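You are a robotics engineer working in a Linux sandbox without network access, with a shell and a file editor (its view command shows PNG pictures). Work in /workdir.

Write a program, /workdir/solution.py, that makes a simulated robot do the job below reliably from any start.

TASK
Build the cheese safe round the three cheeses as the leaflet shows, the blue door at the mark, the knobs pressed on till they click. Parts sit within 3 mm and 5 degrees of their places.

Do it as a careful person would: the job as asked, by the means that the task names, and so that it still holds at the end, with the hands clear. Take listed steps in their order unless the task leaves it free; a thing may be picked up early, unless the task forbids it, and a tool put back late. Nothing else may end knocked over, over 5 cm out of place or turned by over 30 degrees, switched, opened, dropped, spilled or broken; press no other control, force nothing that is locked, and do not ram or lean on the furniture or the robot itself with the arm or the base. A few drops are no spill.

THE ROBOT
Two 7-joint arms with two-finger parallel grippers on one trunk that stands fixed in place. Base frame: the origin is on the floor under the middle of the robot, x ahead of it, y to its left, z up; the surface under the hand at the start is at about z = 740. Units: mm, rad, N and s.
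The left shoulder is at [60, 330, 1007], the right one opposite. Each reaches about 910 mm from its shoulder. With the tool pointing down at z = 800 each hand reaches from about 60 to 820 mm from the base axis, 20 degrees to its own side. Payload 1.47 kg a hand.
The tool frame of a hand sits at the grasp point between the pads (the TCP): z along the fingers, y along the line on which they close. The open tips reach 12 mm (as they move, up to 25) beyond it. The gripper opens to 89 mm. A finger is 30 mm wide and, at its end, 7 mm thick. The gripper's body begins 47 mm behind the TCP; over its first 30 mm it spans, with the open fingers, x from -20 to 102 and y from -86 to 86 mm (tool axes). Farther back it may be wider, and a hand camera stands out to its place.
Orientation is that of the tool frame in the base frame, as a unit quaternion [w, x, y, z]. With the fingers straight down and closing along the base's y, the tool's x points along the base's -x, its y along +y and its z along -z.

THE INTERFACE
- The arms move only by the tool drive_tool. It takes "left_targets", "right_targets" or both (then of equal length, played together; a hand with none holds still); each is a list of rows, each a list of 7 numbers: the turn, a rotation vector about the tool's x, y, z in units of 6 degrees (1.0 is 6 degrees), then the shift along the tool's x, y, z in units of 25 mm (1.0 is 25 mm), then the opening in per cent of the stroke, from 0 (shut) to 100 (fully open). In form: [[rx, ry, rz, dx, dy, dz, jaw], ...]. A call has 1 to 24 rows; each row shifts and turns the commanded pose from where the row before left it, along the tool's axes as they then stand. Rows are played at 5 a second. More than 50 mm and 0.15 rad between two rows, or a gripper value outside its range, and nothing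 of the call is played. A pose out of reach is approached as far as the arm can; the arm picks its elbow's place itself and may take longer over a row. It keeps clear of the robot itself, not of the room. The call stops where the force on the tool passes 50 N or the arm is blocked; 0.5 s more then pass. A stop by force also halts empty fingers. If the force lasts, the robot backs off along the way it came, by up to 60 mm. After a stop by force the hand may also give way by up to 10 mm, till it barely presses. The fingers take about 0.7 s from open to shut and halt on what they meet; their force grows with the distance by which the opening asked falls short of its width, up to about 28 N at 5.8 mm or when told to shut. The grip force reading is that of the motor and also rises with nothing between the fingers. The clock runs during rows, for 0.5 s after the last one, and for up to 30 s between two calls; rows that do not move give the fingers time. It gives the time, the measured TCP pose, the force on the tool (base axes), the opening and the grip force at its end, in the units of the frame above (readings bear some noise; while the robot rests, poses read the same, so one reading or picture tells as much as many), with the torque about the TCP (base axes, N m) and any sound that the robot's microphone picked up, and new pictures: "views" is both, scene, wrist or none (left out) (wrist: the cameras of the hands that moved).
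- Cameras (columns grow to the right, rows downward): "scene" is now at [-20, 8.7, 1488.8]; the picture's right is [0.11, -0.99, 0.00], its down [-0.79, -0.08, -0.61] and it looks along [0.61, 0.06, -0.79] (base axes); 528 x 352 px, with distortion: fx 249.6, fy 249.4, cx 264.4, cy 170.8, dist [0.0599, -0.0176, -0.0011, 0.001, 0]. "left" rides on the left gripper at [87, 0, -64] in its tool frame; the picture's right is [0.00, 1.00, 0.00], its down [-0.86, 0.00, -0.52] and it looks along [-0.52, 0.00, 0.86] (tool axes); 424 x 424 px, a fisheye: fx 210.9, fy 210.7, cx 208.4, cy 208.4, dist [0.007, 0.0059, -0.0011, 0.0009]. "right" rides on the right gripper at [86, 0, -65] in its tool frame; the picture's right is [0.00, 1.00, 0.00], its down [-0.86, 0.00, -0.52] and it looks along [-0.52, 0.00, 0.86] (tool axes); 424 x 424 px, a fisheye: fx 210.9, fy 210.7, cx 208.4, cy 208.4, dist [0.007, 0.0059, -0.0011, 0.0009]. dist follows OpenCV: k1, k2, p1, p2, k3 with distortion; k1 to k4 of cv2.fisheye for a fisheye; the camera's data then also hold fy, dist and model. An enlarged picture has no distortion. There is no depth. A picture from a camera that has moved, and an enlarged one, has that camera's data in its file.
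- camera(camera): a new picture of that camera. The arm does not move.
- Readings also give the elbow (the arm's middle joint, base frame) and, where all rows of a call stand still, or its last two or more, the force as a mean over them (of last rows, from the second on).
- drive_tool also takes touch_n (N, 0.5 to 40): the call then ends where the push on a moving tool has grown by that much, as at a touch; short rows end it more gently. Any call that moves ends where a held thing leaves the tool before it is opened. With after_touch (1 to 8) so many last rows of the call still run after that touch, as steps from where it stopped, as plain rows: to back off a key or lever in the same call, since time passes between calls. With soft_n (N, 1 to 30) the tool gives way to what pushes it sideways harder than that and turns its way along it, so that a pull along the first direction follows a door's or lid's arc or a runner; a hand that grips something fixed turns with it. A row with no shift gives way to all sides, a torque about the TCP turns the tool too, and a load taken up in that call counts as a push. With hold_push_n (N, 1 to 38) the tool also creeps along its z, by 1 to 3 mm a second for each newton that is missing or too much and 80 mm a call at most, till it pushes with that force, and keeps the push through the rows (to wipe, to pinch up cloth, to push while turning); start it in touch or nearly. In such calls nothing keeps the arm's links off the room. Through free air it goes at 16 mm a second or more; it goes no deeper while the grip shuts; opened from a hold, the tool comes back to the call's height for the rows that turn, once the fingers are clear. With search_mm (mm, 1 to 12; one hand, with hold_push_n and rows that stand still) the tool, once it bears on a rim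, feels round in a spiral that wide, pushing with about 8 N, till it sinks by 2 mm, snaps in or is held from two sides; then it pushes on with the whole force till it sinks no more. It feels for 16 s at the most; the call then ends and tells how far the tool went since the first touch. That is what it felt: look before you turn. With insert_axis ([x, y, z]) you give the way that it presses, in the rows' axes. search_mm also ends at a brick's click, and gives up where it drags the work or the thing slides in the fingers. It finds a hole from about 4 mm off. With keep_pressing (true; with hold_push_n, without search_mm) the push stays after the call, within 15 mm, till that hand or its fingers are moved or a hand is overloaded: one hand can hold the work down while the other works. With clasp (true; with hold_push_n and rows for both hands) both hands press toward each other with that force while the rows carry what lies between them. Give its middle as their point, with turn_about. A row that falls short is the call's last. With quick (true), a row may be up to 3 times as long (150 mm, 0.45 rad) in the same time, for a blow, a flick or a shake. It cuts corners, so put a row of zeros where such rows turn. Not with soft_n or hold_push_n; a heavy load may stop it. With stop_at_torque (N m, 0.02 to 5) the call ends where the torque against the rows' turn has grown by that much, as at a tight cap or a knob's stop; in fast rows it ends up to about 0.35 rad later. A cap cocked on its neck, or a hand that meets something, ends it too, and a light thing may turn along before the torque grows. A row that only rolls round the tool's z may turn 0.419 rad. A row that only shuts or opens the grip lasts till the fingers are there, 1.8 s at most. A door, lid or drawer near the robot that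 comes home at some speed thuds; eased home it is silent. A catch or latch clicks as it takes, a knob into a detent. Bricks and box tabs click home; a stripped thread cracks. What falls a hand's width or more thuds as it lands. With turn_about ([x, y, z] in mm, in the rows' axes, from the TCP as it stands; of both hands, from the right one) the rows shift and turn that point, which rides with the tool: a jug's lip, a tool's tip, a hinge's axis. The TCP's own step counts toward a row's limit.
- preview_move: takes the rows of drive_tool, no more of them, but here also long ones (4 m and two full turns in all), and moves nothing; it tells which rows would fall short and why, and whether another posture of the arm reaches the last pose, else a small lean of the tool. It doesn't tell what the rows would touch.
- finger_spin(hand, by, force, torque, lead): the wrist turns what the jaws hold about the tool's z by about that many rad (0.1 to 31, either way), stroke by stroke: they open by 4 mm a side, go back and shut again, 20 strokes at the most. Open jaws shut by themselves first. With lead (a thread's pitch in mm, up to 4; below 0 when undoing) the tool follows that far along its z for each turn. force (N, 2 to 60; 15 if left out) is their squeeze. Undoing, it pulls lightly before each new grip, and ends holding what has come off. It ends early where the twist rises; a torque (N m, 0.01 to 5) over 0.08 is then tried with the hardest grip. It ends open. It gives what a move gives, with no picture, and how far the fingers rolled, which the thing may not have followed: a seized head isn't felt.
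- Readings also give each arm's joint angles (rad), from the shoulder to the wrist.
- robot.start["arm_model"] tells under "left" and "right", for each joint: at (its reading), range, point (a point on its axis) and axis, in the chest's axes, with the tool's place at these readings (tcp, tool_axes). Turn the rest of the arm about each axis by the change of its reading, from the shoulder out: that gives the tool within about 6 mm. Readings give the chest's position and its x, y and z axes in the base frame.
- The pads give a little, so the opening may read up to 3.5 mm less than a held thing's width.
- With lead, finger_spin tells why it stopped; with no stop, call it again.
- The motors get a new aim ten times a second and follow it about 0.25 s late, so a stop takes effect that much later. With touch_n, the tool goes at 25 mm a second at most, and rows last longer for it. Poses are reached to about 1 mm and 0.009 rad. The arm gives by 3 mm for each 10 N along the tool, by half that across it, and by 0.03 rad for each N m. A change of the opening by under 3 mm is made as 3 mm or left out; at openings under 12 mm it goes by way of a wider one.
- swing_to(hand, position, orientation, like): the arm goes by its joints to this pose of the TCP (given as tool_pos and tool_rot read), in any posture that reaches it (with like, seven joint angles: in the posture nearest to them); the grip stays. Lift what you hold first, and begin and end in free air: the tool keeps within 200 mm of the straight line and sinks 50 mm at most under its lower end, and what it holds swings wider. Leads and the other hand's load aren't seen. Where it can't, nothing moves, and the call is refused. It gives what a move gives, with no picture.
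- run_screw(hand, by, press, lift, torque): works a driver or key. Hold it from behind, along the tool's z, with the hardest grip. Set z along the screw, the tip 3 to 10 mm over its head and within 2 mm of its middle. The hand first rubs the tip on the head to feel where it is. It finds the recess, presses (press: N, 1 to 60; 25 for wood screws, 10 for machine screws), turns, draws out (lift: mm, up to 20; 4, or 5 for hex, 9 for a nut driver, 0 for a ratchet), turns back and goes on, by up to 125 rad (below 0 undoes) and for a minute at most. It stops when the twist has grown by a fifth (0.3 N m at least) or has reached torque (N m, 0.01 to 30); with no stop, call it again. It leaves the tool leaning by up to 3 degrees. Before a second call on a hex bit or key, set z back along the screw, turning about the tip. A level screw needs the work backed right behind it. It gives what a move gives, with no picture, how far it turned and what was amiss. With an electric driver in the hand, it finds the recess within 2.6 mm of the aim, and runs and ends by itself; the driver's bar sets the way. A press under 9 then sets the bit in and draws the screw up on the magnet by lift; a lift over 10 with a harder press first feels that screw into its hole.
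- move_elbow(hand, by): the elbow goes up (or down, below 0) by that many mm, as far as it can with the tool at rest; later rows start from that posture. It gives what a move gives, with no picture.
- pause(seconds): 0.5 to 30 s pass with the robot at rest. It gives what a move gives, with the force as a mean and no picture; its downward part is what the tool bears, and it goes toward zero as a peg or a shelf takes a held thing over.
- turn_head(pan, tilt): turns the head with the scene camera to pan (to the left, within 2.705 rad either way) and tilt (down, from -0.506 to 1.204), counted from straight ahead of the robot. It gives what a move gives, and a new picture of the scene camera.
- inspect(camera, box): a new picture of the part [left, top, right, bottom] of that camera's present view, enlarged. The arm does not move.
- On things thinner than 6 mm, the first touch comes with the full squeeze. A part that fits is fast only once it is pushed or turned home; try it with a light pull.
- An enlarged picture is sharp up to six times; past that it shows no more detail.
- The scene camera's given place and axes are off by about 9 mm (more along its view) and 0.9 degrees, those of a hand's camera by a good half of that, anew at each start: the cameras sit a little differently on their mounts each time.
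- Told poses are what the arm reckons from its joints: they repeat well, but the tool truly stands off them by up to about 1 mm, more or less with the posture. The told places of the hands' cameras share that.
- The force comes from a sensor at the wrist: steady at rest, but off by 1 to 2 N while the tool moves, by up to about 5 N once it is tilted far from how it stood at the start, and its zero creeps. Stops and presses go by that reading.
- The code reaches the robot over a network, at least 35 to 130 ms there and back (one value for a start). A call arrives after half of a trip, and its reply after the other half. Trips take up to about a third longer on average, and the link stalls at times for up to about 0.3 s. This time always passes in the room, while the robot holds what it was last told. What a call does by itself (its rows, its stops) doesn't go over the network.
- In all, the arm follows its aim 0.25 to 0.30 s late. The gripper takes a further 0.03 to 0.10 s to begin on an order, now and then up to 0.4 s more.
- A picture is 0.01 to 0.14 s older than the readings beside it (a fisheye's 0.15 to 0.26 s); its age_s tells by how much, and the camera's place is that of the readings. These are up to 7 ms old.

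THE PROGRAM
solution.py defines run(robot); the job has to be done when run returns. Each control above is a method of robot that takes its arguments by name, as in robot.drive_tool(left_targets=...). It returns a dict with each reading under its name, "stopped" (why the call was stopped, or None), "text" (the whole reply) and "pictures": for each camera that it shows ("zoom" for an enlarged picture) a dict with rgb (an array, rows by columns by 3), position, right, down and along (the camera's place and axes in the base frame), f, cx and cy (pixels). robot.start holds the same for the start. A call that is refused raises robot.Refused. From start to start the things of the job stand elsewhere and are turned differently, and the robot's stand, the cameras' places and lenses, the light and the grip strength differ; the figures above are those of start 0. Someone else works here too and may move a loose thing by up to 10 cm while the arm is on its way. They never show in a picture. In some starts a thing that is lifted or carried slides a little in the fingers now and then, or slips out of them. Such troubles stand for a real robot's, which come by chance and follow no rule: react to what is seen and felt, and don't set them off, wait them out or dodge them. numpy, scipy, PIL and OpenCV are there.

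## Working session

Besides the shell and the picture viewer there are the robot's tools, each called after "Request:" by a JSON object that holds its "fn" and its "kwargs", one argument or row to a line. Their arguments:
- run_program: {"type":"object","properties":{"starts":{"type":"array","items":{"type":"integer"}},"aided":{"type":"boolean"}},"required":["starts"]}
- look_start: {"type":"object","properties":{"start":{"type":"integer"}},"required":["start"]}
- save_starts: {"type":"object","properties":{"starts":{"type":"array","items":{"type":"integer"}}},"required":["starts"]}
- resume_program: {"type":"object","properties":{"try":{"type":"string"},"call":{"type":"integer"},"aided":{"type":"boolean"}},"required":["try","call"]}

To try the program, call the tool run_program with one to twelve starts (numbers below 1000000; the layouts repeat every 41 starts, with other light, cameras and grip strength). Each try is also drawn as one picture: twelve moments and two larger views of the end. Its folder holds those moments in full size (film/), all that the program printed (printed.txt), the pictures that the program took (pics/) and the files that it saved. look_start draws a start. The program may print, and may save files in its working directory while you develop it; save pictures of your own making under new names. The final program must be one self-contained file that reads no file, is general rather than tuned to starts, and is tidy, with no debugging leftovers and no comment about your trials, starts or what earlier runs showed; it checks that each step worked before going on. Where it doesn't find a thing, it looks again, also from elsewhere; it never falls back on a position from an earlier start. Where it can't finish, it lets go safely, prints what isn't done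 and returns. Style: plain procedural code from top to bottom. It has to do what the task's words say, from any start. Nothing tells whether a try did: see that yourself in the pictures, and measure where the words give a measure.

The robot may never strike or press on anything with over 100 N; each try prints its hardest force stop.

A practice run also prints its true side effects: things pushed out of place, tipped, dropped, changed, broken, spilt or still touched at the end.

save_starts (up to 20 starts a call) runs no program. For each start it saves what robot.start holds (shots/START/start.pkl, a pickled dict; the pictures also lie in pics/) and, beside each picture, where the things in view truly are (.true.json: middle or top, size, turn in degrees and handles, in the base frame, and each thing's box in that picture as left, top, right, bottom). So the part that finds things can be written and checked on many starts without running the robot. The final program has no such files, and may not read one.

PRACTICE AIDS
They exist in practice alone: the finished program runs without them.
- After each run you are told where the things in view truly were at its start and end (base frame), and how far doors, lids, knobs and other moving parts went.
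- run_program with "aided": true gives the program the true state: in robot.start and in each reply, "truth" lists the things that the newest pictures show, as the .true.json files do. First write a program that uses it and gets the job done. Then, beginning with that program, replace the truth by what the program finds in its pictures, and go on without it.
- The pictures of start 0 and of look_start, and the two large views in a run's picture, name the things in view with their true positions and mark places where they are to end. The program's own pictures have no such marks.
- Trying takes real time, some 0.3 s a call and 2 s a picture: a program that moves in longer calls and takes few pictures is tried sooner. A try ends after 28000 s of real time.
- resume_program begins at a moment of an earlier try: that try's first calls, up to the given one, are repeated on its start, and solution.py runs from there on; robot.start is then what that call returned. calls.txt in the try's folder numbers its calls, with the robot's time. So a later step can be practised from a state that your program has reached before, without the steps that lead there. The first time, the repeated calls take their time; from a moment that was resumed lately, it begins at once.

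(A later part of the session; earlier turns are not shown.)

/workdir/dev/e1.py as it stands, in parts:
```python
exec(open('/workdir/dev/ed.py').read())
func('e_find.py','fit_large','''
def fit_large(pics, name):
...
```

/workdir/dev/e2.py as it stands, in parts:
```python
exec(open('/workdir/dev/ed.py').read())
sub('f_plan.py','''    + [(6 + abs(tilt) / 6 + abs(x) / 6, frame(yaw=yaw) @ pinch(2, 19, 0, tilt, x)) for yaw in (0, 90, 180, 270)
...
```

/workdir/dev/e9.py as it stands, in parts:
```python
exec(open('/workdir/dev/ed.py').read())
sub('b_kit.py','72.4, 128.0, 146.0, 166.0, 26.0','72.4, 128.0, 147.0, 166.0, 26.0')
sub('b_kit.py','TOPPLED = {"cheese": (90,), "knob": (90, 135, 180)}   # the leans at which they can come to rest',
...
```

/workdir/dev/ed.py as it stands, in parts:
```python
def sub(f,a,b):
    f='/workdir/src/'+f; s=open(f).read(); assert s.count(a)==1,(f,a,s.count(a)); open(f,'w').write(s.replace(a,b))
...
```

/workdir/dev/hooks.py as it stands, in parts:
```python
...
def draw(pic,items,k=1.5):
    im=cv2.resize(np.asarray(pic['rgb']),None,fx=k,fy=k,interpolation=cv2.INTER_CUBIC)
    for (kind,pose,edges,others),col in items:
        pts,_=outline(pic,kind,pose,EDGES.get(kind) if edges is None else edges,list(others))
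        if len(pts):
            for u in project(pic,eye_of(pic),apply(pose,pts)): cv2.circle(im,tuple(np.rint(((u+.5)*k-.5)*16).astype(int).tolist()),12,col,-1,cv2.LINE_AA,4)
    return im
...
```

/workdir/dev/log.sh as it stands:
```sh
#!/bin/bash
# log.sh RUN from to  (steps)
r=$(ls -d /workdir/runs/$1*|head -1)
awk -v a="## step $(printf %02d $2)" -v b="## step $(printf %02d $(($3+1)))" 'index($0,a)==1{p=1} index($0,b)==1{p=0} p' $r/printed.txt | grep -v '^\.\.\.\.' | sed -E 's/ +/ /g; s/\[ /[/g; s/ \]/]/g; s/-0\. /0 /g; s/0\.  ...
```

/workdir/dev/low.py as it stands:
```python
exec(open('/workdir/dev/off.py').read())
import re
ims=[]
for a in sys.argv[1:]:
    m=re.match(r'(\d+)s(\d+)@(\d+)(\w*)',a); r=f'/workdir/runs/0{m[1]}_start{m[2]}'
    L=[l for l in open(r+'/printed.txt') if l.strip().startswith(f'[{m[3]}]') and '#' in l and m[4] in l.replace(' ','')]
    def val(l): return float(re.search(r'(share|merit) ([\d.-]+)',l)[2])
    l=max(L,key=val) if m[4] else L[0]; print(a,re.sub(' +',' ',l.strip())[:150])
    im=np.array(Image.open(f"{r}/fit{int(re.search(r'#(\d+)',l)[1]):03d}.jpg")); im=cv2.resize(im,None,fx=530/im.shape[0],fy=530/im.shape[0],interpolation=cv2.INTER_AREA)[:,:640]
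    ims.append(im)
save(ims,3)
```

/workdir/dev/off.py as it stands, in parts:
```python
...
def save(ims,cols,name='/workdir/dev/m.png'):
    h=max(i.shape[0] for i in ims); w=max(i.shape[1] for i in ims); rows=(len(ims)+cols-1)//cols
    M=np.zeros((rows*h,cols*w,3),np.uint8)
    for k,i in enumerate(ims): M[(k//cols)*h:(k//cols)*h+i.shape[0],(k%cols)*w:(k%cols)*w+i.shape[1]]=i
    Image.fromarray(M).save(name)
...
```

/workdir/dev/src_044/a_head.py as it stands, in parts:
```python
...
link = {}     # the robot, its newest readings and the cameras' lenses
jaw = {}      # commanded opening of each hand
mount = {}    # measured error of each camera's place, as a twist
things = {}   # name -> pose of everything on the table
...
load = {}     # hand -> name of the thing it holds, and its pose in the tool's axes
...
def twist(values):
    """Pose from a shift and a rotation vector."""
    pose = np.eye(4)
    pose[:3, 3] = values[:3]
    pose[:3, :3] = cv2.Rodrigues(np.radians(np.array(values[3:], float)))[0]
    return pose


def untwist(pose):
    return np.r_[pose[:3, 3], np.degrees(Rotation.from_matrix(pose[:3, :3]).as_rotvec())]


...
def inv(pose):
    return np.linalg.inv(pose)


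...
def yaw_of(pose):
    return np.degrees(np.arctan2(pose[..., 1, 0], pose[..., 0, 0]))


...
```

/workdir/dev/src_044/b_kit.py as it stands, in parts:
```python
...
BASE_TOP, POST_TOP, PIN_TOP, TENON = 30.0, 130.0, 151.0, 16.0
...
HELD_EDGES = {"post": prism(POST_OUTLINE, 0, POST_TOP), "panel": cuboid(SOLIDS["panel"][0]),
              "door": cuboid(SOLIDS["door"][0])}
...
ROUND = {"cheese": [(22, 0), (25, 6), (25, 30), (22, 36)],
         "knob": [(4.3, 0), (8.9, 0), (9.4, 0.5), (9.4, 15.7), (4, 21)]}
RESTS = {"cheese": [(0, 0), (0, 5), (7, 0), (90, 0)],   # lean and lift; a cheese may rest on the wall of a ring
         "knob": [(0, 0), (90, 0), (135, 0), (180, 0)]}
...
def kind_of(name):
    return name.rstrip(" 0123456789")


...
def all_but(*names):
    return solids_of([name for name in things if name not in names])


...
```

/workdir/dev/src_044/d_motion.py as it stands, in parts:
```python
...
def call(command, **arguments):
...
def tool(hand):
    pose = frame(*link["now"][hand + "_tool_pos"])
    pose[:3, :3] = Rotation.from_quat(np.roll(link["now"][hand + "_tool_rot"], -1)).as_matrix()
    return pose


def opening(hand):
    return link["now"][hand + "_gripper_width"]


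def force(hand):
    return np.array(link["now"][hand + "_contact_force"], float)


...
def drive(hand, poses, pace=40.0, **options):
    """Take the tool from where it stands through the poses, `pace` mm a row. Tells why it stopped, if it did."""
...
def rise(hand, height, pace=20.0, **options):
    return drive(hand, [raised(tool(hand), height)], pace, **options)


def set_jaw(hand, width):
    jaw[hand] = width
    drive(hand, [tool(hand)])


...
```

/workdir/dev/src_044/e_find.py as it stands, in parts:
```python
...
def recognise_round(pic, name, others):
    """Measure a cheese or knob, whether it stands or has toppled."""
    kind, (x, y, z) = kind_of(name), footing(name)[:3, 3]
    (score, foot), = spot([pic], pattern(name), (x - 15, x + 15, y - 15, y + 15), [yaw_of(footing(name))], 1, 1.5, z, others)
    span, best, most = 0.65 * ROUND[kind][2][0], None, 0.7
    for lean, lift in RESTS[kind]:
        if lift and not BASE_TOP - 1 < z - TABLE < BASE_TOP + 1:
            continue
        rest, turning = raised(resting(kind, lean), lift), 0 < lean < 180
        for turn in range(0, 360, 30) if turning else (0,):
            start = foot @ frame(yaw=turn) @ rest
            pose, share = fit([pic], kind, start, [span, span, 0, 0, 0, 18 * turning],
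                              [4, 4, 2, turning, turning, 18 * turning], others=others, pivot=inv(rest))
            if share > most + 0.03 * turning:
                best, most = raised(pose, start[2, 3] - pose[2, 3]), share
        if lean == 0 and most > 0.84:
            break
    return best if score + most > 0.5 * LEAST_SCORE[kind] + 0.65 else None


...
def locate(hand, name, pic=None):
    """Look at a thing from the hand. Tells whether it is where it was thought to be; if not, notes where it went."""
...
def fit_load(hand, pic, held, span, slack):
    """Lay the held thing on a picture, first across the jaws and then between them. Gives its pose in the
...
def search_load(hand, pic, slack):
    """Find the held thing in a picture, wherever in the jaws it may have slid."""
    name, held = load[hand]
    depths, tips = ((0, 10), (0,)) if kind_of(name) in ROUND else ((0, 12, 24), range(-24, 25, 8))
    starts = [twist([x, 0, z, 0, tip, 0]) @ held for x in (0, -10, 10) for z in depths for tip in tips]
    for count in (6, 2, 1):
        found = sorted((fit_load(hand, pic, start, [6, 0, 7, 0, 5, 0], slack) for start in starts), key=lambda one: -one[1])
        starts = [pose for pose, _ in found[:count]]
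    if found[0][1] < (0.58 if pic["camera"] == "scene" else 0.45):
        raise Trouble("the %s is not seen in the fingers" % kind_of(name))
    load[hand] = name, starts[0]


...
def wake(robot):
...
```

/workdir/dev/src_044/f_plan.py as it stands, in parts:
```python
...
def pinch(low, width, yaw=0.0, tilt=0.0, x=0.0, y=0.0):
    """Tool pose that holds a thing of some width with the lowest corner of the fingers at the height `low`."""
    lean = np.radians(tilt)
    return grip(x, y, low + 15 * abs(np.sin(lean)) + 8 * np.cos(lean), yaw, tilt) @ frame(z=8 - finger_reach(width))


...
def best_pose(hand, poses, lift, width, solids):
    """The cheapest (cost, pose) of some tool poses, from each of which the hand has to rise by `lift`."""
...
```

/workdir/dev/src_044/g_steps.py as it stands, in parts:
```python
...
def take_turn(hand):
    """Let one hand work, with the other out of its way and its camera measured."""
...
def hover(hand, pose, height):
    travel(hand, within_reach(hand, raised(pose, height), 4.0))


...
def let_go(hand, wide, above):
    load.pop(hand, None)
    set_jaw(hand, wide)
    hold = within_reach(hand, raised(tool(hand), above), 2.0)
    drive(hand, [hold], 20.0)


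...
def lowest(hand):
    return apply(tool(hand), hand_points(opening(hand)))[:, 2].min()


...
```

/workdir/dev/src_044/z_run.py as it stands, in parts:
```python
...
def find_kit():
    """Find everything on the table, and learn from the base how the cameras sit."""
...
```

View /workdir/dev/m.png

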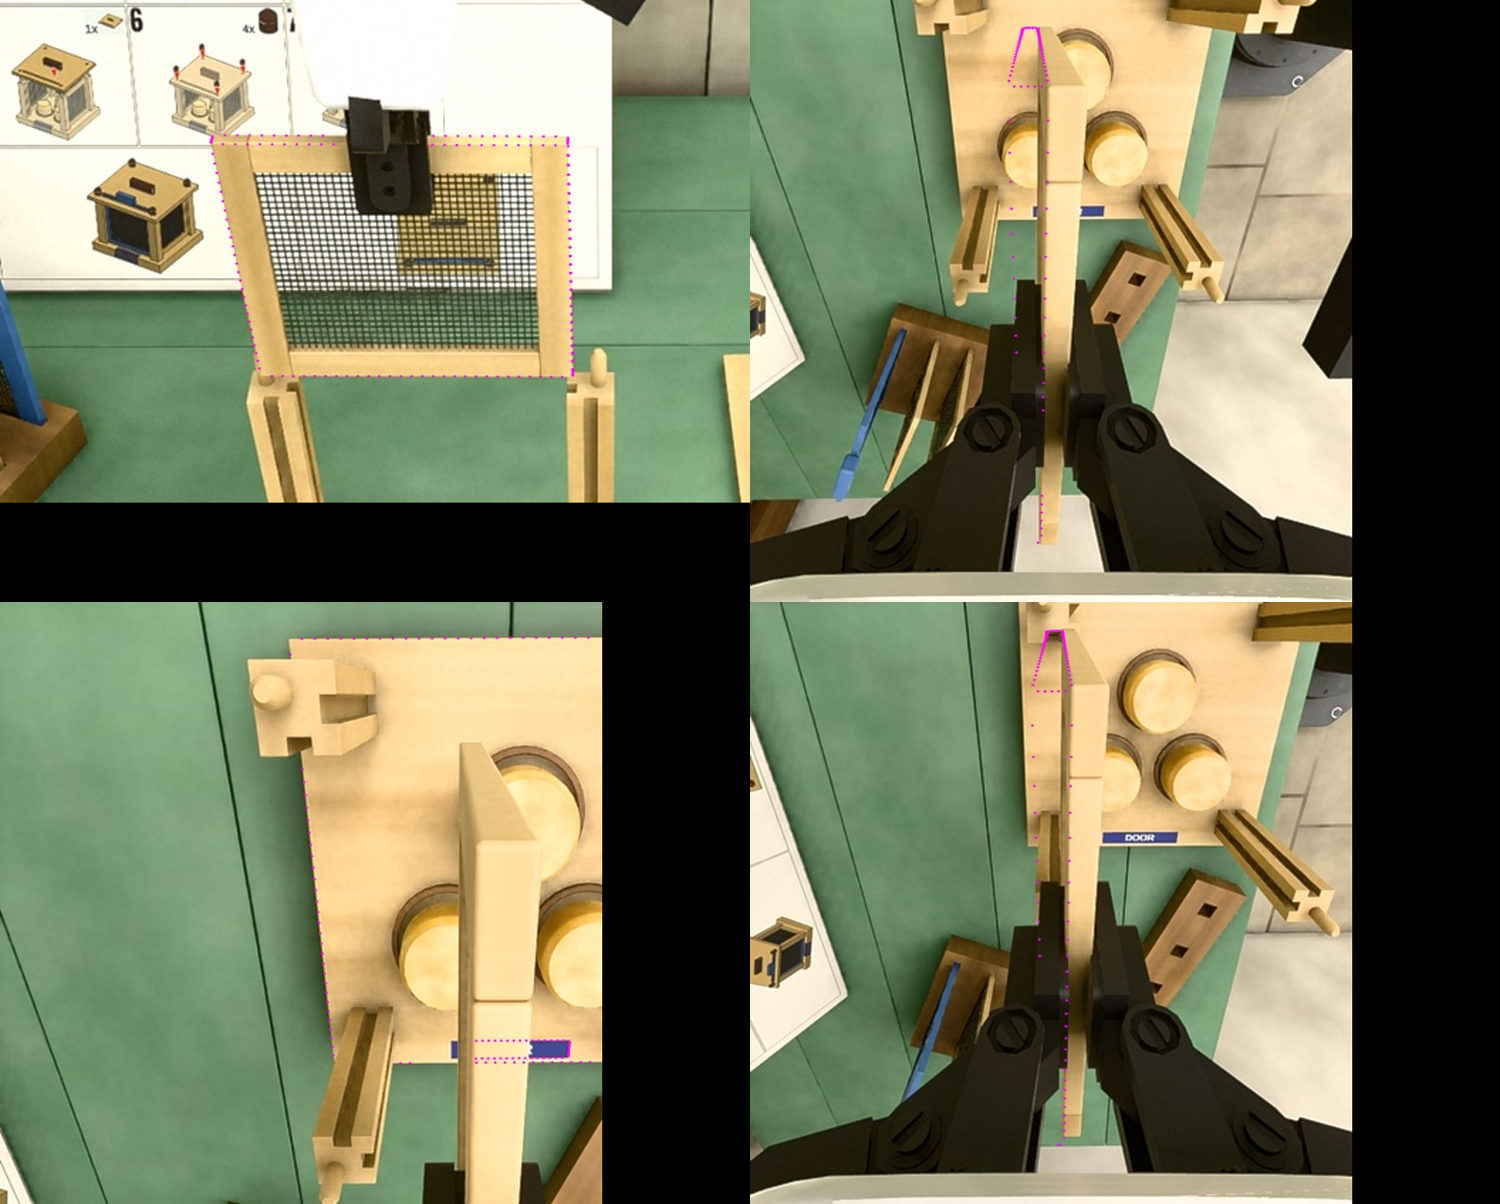

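```bash
cd /workdir && W=200 dev/log.sh 044_start22 3 5 | grep -v "fit#.*base" | awk '/TROUBLE/{p=1} p' | awk '!/fit#/ || /share 0\.[6-9]/' | head -30; python dev/low.py 44s26@226 44s26@236 44s22@141cheese 44s22@156cheese 44s22@219cheese 44s22@234cheese
```

```text
!! [128] t=238.9 TROUBLE ('the cheese slipped out of the fingers',) in check_load < drive < travel < hover < bring < put_cheese
 [138] fit#112 roof d[0.47 -0.03 0.22 -0.04 -0.06 0.01] share 0.95 at [648.86 -170.7 740.22] 0.2
 [138] fit#113 roof d[0.47 -0.03 0.22 -0.04 -0.06 0.01] share 0.95 at [648.86 -170.7 740.22] 0.2
 [138] fit#114 roof d[0 0 0.22 -0.04 -0.06 0.] share 0.95 at [648.86 -170.7 740.22] 0.2
 [138] fit#115 roof d[0.51 10.97 0.21 -0.04 -0.06 0.] share 0.95 at [648.87 -170.7 740.21] 0.2
 [138] fit#116 roof d[0 0 0.22 -0.04 -0.06 0.] share 0.95 at [648.86 -170.7 740.22] 0.2
 [138] fit#117 roof d[0.42 -11.02 0.23 -0.04 -0.06 0.01] share 0.95 at [648.86 -170.7 740.23] 0.2
 [138] fit#118 roof d[0.01 0 0.22 -0.04 -0.06 -0.] share 0.95 at [648.86 -170.7 740.22] 0.2
 [138] fit#119 roof d[4.31 -0.11 0.13 -0.03 0 0.] share 0.63 at [641.7 -170.77 740.13] 0.2
 [138] fit#120 roof d[0.02 0 0.11 -0.03 0 -0.] share 0.63 at [641.72 -170.77 740.11] 0.2
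 [138] fit#121 roof d[11.5 10.94 0.23 -0.03 -0.06 0.01] share 0.95 at [648.85 -170.7 740.23] 0.2
 [138] fit#122 roof d[0.01 0 0.22 -0.04 -0.06 -0.] share 0.95 at [648.86 -170.7 740.22] 0.2
 [138] fit#123 roof d[11.41 -11.06 0.23 -0.03 -0.06 0.01] share 0.95 at [648.85 -170.69 740.23] 0.2
 [138] fit#124 roof d[0.01 -0.01 0.22 -0.04 -0.06 -0.] share 0.95 at [648.86 -170.7 740.22] 0.2
 [138] fit#125 roof d[-10.53 0.01 0.22 -0.04 -0.06 0.] share 0.95 at [648.87 -170.7 740.22] 0.2
 [138] fit#126 roof d[0 0 0.22 -0.04 -0.06 0.] share 0.95 at [648.86 -170.7 740.22] 0.2
 [138] fit#127 roof d[-10.48 11.01 0.21 -0.04 -0.06 0.] share 0.95 at [648.87 -170.7 740.21] 0.2
 [138] fit#128 roof d[-0.01 0 0.22 -0.04 -0.06 0.] share 0.95 at [648.87 -170.7 740.22] 0.2
 [138] fit#129 roof d[-10.57 -10.99 0.21 -0.04 -0.07 0.01] share 0.95 at [648.87 -170.7 740.21] 0.2
 [138] fit#130 roof d[0 0 0.22 -0.04 -0.06 -0.] share 0.95 at [648.86 -170.7 740.22] 0.2
 [138] fit#131 post rack d[-0.07 0.33 -0.14 0.01 -0.01 -0.] share 0.94 at [486.16 385.64 739.86] -102.8
 [138] fit#132 post rack d[-0.08 0.35 -0.15 0.01 -0.01 -0.01] share 0.94 at [486.18 385.65 739.85] -102.8
 [138] fit#133 post rack d[0 -0.01 -0.15 0.01 -0.01 0.] share 0.94 at [486.17 385.65 739.85] -102.8
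 [138] fit#136 post rack d[-0.92 2.72 -0.01 0.01 -0.01 0.08] share 0.65 at [488.68 396.94 739.99] -102.8
 [138] fit#137 post rack d[0.01 -0.01 -0.02 0.01 -0.01 0.01] share 0.64 at [488.67 396.94 739.98] -102.8
 [138] fit#138 post rack d[-2.31 8.55 -0.03 -0.01 0 1.44] share 0.70 at [483.67 386. 739.97] -101.4
 [138] fit#139 post rack d[-0.14 2.51 -0.13 0.01 -0.01 -1.45] share 0.93 at [486.16 385.64 739.87] -102.8
 [138] fit#150 panel rack d[0.07 0.65 0.03 0.02 0 0.05] share 0.93 at [696.41 412.95 740.03] -73.1
 [138] fit#151 panel rack d[0.06 0.75 0.01 0.02 0 0.04] share 0.94 at [696.49 412.99 740.01] -73.1
 [138] fit#152 panel rack d[-0.01 0.18 0.07 0.02 0 0.01] share 0.94 at [696.66 413.05 740.07] -73.1
44s26@226 [226] hand#244 post 4 slid [ 6.15 0.55 2.42 -0.04 -2.06 0.15] merit 0.63
44s26@236 [236] hand#248 post 4 slid [-3.85 0.94 -8.71 0.5 -1.85 0.27] merit 0.92
44s22@141cheese [141] fit#180 cheese d[ 1.24 0.6 1.21 0.32 -0.2 -15.63] share 0.72 at [ 617.08 -288.15 743.88] -75.6
44s22@156cheese [156] fit#235 cheese d[-0.97 8.14 -0.5 0.01 0.1 -7. ] share 0.55 at [ 599.21 -289.67 764.53] 171.4
44s22@219cheese [219] fit#364 cheese d[ 0.31 1.3 1.56 -0.26 0.2 12.42] share 0.72 at [ 618.14 -288.34 744.25] -107.6
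44s22@234cheese [234] fit#416 cheese d[-2. -5.88 0.21 -0.5 -0.38 7.38] share 0.50 at [ 618.56 -292.58 742.88] -142.7
```

View /workdir/dev/m.png

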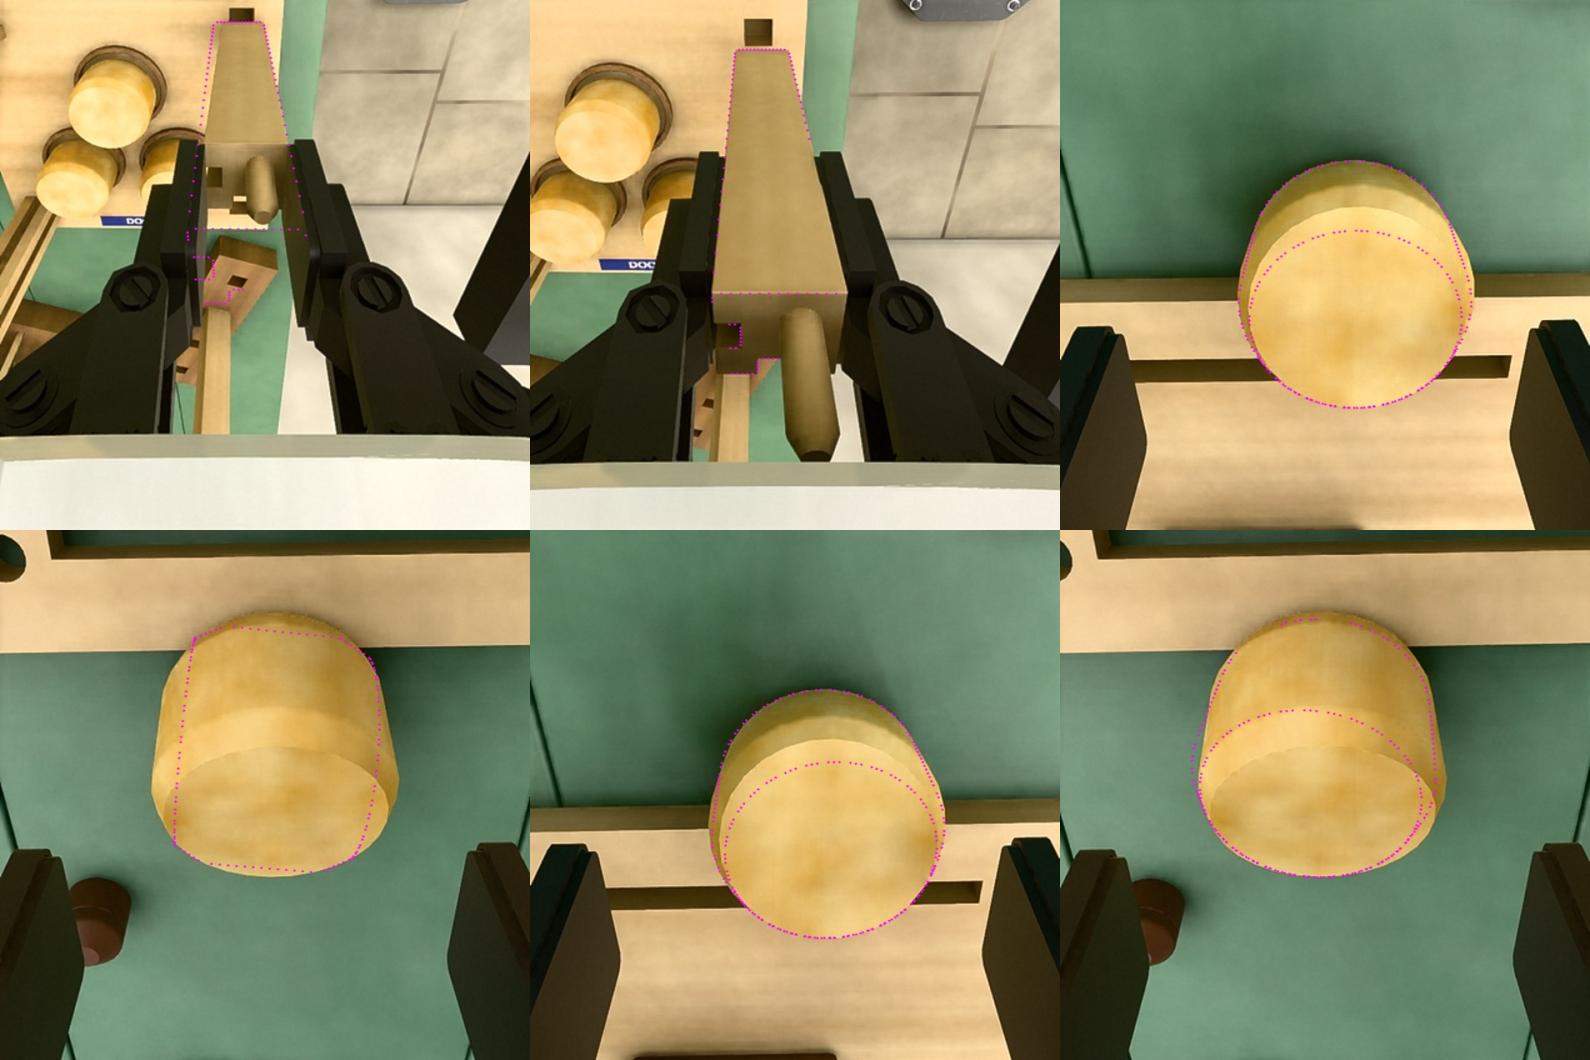

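```bash
cd /workdir && cat > dev/t35.py <<'E'
exec(open('/workdir/dev/off.py').read())
def setup(f):
    pic,hand,name,before,T,th,m=pickle.load(open(f,'rb')); mount.update(m); things.clear(); things.update(th)
    pic=dict(pic,soft=cv2.GaussianBlur(np.asarray(pic["rgb"], np.float32), (0, 0), 0.7))
    link['now']={hand+'_tool_pos':T[:3,3],hand+'_tool_rot':np.roll(Rotation.from_matrix(T[:3,:3]).as_quat(),1)}
    load.clear(); load[hand]=name,before
    return pic,hand,name,before,T
if __name__=='__main__' and len(sys.argv)>1:
    pic,hand,name,before,T=setup(sys.argv[1]); print(untwist(before))
    for z in (0,12,24,30,36):
        h,m=fit_load(hand,pic,twist([0,0,z,0,0,0])@before,[6,0,7,0,5,0],[2,1,2,.5,2,.7]); print(z,untwist(h@inv(before)),round(m,2))
        h,m=fit_load(hand,pic,h,[6,0,7,0,5,0],[2,1,2,.5,2,.7]); print('   ',untwist(h@inv(before)),round(m,2))
E
python dev/t35.py runs/044_start26/held244.pkl; W=200 dev/log.sh 044_start30 6 9 | grep -E "hand#|TROUBLE|stopped|grasp|set_jaw" | head -30; W=200 dev/log.sh 044_start27 14 21 | grep -v "fit#" | grep -B8 -A8 TROUBLE
```

```text
[   0.7     0.    116.2   126.51 -127.38    0.04]
0 [ 5.75 -0.2   4.25  0.05  1.46  0.09] 0.42
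    [ 5.9  -0.21  4.11  0.2   1.41  0.31] 0.38
12 [ 0.66  0.18  9.44 -0.04  3.22  0.1 ] 0.5
    [0.97 0.46 9.13 0.11 3.12 0.22] 0.53
24 [ 4.98  0.7  25.1  -0.07 -1.64  0.09] 0.54
    [ 4.78  0.82 25.29 -0.   -1.58  0.06] 0.56
30 [ 5.24  0.72 24.86 -0.01 -1.73  0.  ] 0.55
    [ 4.83  0.8  25.25 -0.01 -1.59  0.05] 0.56
36 [ 6.49  0.45 31.34  0.22 -0.74  0.05] 0.57
    [ 6.32  0.53 31.5   0.24 -0.83  0.06] 0.6
 [147] grasp cost 4.0 left post 1 at [451.15 413.86 764.] tilt 0
 [170] set_jaw t=311.6 ['left', 0.0] -> pos [452.4 413.3 879.9] F [0.4 0.2 0.8] w 24.0 g 28.1 
 [175] hand#170 post 1 slid [-0.84 -0.6 0.12 0.34 0.84 0.21] merit 0.92 
 [180] set_jaw t=333.8 ['left', 42.0] -> pos [611.1 -20.2 885.8] F [0.3 0.2 0.8] w 42.1 g 0.1 
 [183] grasp cost 3.1 left post 4 at [453.13 233.14 764.] tilt 0
 [189] grasp cost 1.3 left post 2 at [452.25 353.83 764.] tilt 0
 [197] set_jaw t=355.5 ['left', 0.0] -> pos [452.3 353.4 880.1] F [0.5 0 0.6] w 24.0 g 27.5 
 [199] drive_tool t=360.9 stopped=stopped in row 17 (left hand): the held thing left the tool; the commanded pose is now the measured one ['heard: thud']
 [201] set_jaw t=363.1 ['left', 42.0] -> pos [604.9 148.4 1082.5] F [0.5 0.3 0.5] w 42.1 g 0.1 
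!! [201] t=363.1 TROUBLE ('the post slipped out of the fingers',) in check_load < drive < travel < hover < bring < put_post
 [210] grasp cost 1.8 left post 3 at [452.72 293.48 764.] tilt 0
 [215] grasp cost 1.9 left post 4 at [452.91 232.52 764.] tilt 0
 [223] set_jaw t=392.6 ['left', 0.0] -> pos [452.2 233.1 880.2] F [0.9 0.2 0.5] w 24.0 g 27.8 
 [228] hand#235 post 4 slid [-0.22 0.44 0.31 0.32 0.07 -0.81] merit 0.95 
 [234] set_jaw t=414.1 ['left', 42.0] -> pos [609.4 140 886.2] F [0.8 -0.1 0.3] w 42.1 g 0.1 
 [237] grasp cost 1.3 left post 3 at [452.46 293.56 764.] tilt 0
 [245] set_jaw t=428.9 ['left', 0.0] -> pos [451.8 293.8 879.9] F [1.5 0.4 1.6] w 24.0 g 28.1 
 [249] hand#244 post 3 slid [-1.28 -1.19 0.69 -0.24 0.2 0.33] merit 0.66 
 [253] drive_tool t=445.1 stopped=stopped in row 7 (left hand): the force on the tool changed by as much as was asked; the commanded pose now lies on the row's line, as far along as th []
 [254] set_jaw t=446.0 ['left', 42.0] -> pos [451.2 -22. 886.1] F [0.7 0.2 0.6] w 42.1 g 0.1 
!! [257] t=448.4 TROUBLE ('a part is not to be found',) in pick_up < install < persist < persist < build < run
!! [267] t=457.9 TROUBLE ('a part is not to be found',) in pick_up < install < persist < persist < build < run
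!! [276] t=466.6 TROUBLE ('a part is not to be found',) in pick_up < install < persist < persist < build < run
!! [285] t=474.9 TROUBLE ('a part is not to be found',) in pick_up < install < persist < persist < build < run
!! [294] t=483.2 TROUBLE ('a part is not to be found',) in pick_up < install < persist < persist < build < run
!! [303] t=491.5 TROUBLE ('a part is not to be found',) in pick_up < install < persist < persist < build < run
!! [312] t=498.9 TROUBLE ('a part is not to be found',) in pick_up < install < persist < persist < build < run
!! [321] t=506.6 TROUBLE ('a part is not to be found',) in pick_up < install < persist < persist < build < run
!! [330] t=514.2 TROUBLE ('a part is not to be found',) in pick_up < install < persist < persist < build < run
 [513] set_jaw t=798.7 ['right', 17.0] -> pos [480.7 77.5 769.7] F [-0.4 0 0.3] w 18.9 g 18.4 
 [518] hand#273 knob 4 slid [-0.84 -0.77 0.38 -0.19 0 0.05] merit 0.92 
 [521] settle t=810.8 ['right'] -> pos [415.6 -4.1 953.5] F [-0.3 0.1 0.3] w 18.9 g 18.6 miss [-0.03 0.2 0.4] rot [0.05 -0.24 -0.06]
 [522] lower t=812.7 ['right', 4.0] -> 0.91 pos [416.3 -3.5 940.8] F [-0.2 -0.3 -0.1] w 18.9 g 18.3 
 [523] set_jaw t=814.0 ['right', 42.0] -> pos [415.3 -3.5 941.] F [-0.1 -0.2 0.2] w 41.6 g 0.0 
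== 20: call 524 t=815.2 real 1411 q [0.46 0.21 0.34]
## step 21 g
 [526] set_jaw t=817.8 ['right', 0.0] -> pos [415.1 -2.9 967.] F [-0.5 -0.2 0.] w 0.0 g 19.4 
!! [532] t=829.3 TROUBLE ('the knob does not click',) in press < g < persist < persist < build < run
 [547] set_jaw t=847.7 ['right', 0.0] -> pos [414.5 -8. 967.] F [-0.5 -0.4 0.1] w 0.0 g 19.7 
 [548] drive_tool t=850.2 stopped=stopped in row 9 (right hand): the force on the tool changed by as much as was asked; the commanded pose now lies on the row's line, as far along as t ['heard: snap']
 [549] press t=851.2 ['knob 4'] -> 
== 21: call 549 t=851.2 real 1481 q [0.02 0.04 0.73]
```

```bash
cd /workdir && cat > dev/t36.py <<'E'
import sys; A=sys.argv[1:]; sys.argv=sys.argv[:1]
exec(open('/workdir/dev/t35.py').read())
pic,hand,name,before,T=setup(A[0]); out=[]
for x in (-10,-5,0,5,10):
  for z in (0,12,24,34):
    for tip in (-8,0,8):
        h=twist([x,0,z,0,tip,0])@before
        for _ in range(3): h,m=fit_load(hand,pic,h,[6,0,7,0,5,0],[2,1,2,.5,2,.7])
        out.append((m,h))
out.sort(key=lambda o:-o[0]); ims=[]; seen=[]
for m,h in out:
    d=untwist(h@inv(before))
    if all(np.abs(d-s).max()>1.5 for s in seen) and len(seen)<4:
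        seen.append(d); print(d,round(m,2)); ims.append(draw(pic,[('post',T@h,HELD_EDGES['post'])],1.5)[:450,100:500])
save(ims,4)
E
python dev/t36.py runs/044_start26/held244.pkl
```

```text
[ 0.35  2.13 36.89 -0.77 -5.47 -0.36] 0.82
[ 6.2   0.47  2.36 -0.05 -2.06  0.57] 0.64
[ 4.26  1.   33.29 -0.18 -2.63  0.12] 0.64
[ 5.87  0.75 31.99  0.35 -0.97 -0.21] 0.62
```

View /workdir/dev/m.png

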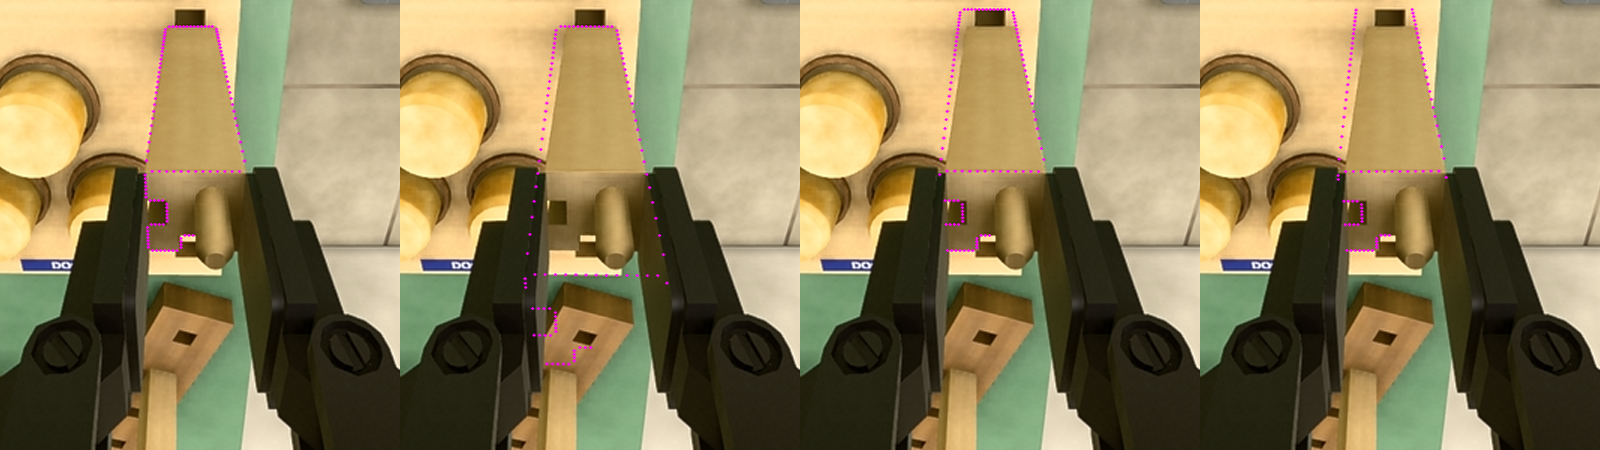

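```bash
cd /workdir && cat > dev/e3.py <<'E'
exec(open('/workdir/dev/ed.py').read())
sub('e_find.py','''    depths, tips = ((0, 10), (0,)) if kind_of(name) in ROUND else ((0, 12, 24), range(-24, 25, 8))
''','''    depths, tips = ((0, 10), (0,)) if kind_of(name) in ROUND else (range(0, 45, 11), range(-24, 25, 8))
''')
sub('b_kit.py','''[(0, 0), (0, 5), (7, 0), (90, 0)],   # lean and lift; a cheese may rest on the wall of a ring''','''[(0, 0), (0, 5), (7, 0), (14, 0), (21, 0), (90, 0)],   # lean and lift; it may rest on a ring or an edge''')
sub('e_find.py',"[4, 4, 2, turning, turning, 18 * turning]","[4, 4, 2, turning, 2 * turning, 18 * turning]")
E
python dev/e3.py; cat > dev/x.py <<'E'
def run(robot):
    wake(robot); find_kit(); take_turn('left'); h='left'
    name='post 2'; jaw[h]=42.0
    for width,yaw,tilt in ((42,0,0),(30,0,0),(27,90,0),(27,0,12),(27,0,-12)):
        jaw[h]=42.0
        g=best_pose(h,[things[name]@pinch(POST_TOP-30,24,y+yaw,tilt) for y in (0,180)],72,42,all_but(name))[1]; grasp=inv(things[name])@g
        hover(h,things[name]@grasp,72); locate(h,name)
        g=best_pose(h,[things[name]@pinch(POST_TOP-30,24,y,tilt) for y in (0,90,180,270)],72,42,all_but(name))[1] if not yaw else things[name]@grasp
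        hover(h,g,72); drive(h,[g],5.0); set_jaw(h,width)
        for k in range(30):
            rise(h,-1.0)
            if force(h)[2]>2.5: break
        print('@@ width',opening(h),'tilt',tilt,'depth',things[name][2,3]+POST_TOP-lowest(h),'as pinch',30+g[2,3]-tool(h)[2,3],force(h),'rel yaw',yaw_of(inv(things[name])@tool(h)))
        call('camera',camera='left'); rise(h,2.0); set_jaw(h,0.0); print('@@ shut',opening(h),force(h),30+g[2,3]-tool(h)[2,3]); call('camera',camera='left')
        let_go(h,42.0,80)
    print('.'*3000)
E
dev/build.sh dev/x.py
```

```text
2018 solution.py
```

Request:
{"fn": "run_program", "kwargs": {
  "starts": [1],
  "aided": true
}}

```text
start 1: the program ran to its end; ended at 240 s after 214 calls; force stops 0; side effects: none; picture: runs/045_start1/film.png
truly, at the start (base frame, mm): cheese safe base middle [583.0, 57.0, 757.0], turned -172.0 degrees; small round cheese middle [394.0, -62.0, 758.0], turned -5.0 degrees; small round cheese middle [481.0, -224.0, 758.0], turned -90.0 degrees; small round cheese middle [423.0, -344.0, 758.0], turned 95.0 degrees; grooved post middle [360.0, 379.0, 831.0], turned -89.0 degrees; grooved post middle [361.0, 319.0, 831.0], turned -89.0 degrees; grooved post middle [362.0, 259.0, 831.0], turned 91.0 degrees; grooved post middle [363.0, 199.0, 831.0], turned 1.0 degrees; gauze panel middle [479.0, 353.0, 810.0], turned -99.0 degrees; gauze panel middle [520.0, 346.0, 810.0], turned -99.0 degrees; gauze panel middle [562.0, 340.0, 810.0], turned -99.0 degrees; sliding door panel middle [605.0, 333.0, 829.0], turned -99.0 degrees; cheese safe roof middle [711.0, -273.0, 757.0], turned 153.0 degrees; post knob middle [352.0, 24.0, 750.0], turned 150.0 degrees; post knob middle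 [390.0, 124.0, 750.0], turned 153.0 degrees; post knob middle [412.0, 36.0, 750.0], turned -169.0 degrees
truly, at the end (base frame, mm): cheese safe base middle [583.0, 57.0, 757.0], turned -172.0 degrees; small round cheese middle [394.0, -62.0, 758.0], turned -5.0 degrees; small round cheese middle [481.0, -224.0, 758.0], turned -90.0 degrees; small round cheese middle [423.0, -344.0, 758.0], turned 95.0 degrees; grooved post middle [360.0, 379.0, 831.0], turned -89.0 degrees; grooved post middle [361.0, 320.0, 831.0], turned -89.0 degrees; grooved post middle [362.0, 259.0, 831.0], turned 91.0 degrees; grooved post middle [363.0, 199.0, 831.0], turned 1.0 degrees; gauze panel middle [479.0, 353.0, 810.0], turned -99.0 degrees; gauze panel middle [520.0, 346.0, 810.0], turned -99.0 degrees; gauze panel middle [562.0, 340.0, 810.0], turned -99.0 degrees; sliding door panel middle [605.0, 333.0, 829.0], turned -99.0 degrees; cheese safe roof middle [711.0, -273.0, 757.0], turned 153.0 degrees; post knob middle [352.0, 24.0, 750.0], turned 150.0 degrees; post knob middle [390.0, 124.0, 750.0], turned 153.0 degrees; post knob middle [412.0, 36.0, 750.0], turned -169.0 degrees
.................................................................................................................................................................................................................................................................................................................................................................................................................................................................................................................................................................................................................................................................................................................................................................................................................................................................................................................................................................................................................................................................................................................................................................................................................................................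..................................................................................................................................................................................................................................................................................................................................................................................................................................................................................................................................................................................................................................................................................................................................................................................................................................................................................................................................................................................................................................................................................................................................................................................................................................................................................................................................................
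```

```bash
cd /workdir; grep @@ runs/045_start1/printed.txt; wc -l src/*.py
```

```text
@@ width 42.4 tilt 0 depth 49.37813899195464 as pinch 50.59480849770773 [-0.6  0.5  4.8] rel yaw -179.93525532543904
@@ shut 24.0 [-0.2  0.1  0.5] 50.394808497707686
@@ width 30.4 tilt 0 depth 50.06567998152332 as pinch 50.29480849770766 [ 0.  -0.6  2.7] rel yaw 179.95156100919652
@@ shut 24.0 [ 0.  -0.4  0.1] 49.49480849770771
@@ width 27.6 tilt 0 depth 44.55555483782064 as pinch 44.59480849770773 [-0.1 -0.4  4.3] rel yaw 90.10034692732533
@@ shut 24.0 [-0.5 -0.4  3.2] 43.09480849770773
@@ width 27.2 tilt 12 depth 53.43107784072197 as pinch 53.46947256502676 [ 0.3 -0.2  3.2] rel yaw -0.16713578177127741
@@ shut 24.0 [ 0.  -0.2  0.7] 52.569472565026786
@@ width 27.2 tilt -12 depth 53.303315689226906 as pinch 53.36947256502674 [-0.2 -0.6  3. ] rel yaw -179.64664878937936
@@ shut 24.0 [ 0.  -0.4  0.5] 52.46947256502676
  155 src/a_head.py
  140 src/b_kit.py
  236 src/c_vision.py
  213 src/d_motion.py
  376 src/e_find.py
  211 src/f_plan.py
  396 src/g_steps.py
  151 src/z_run.py
 1878 total
```

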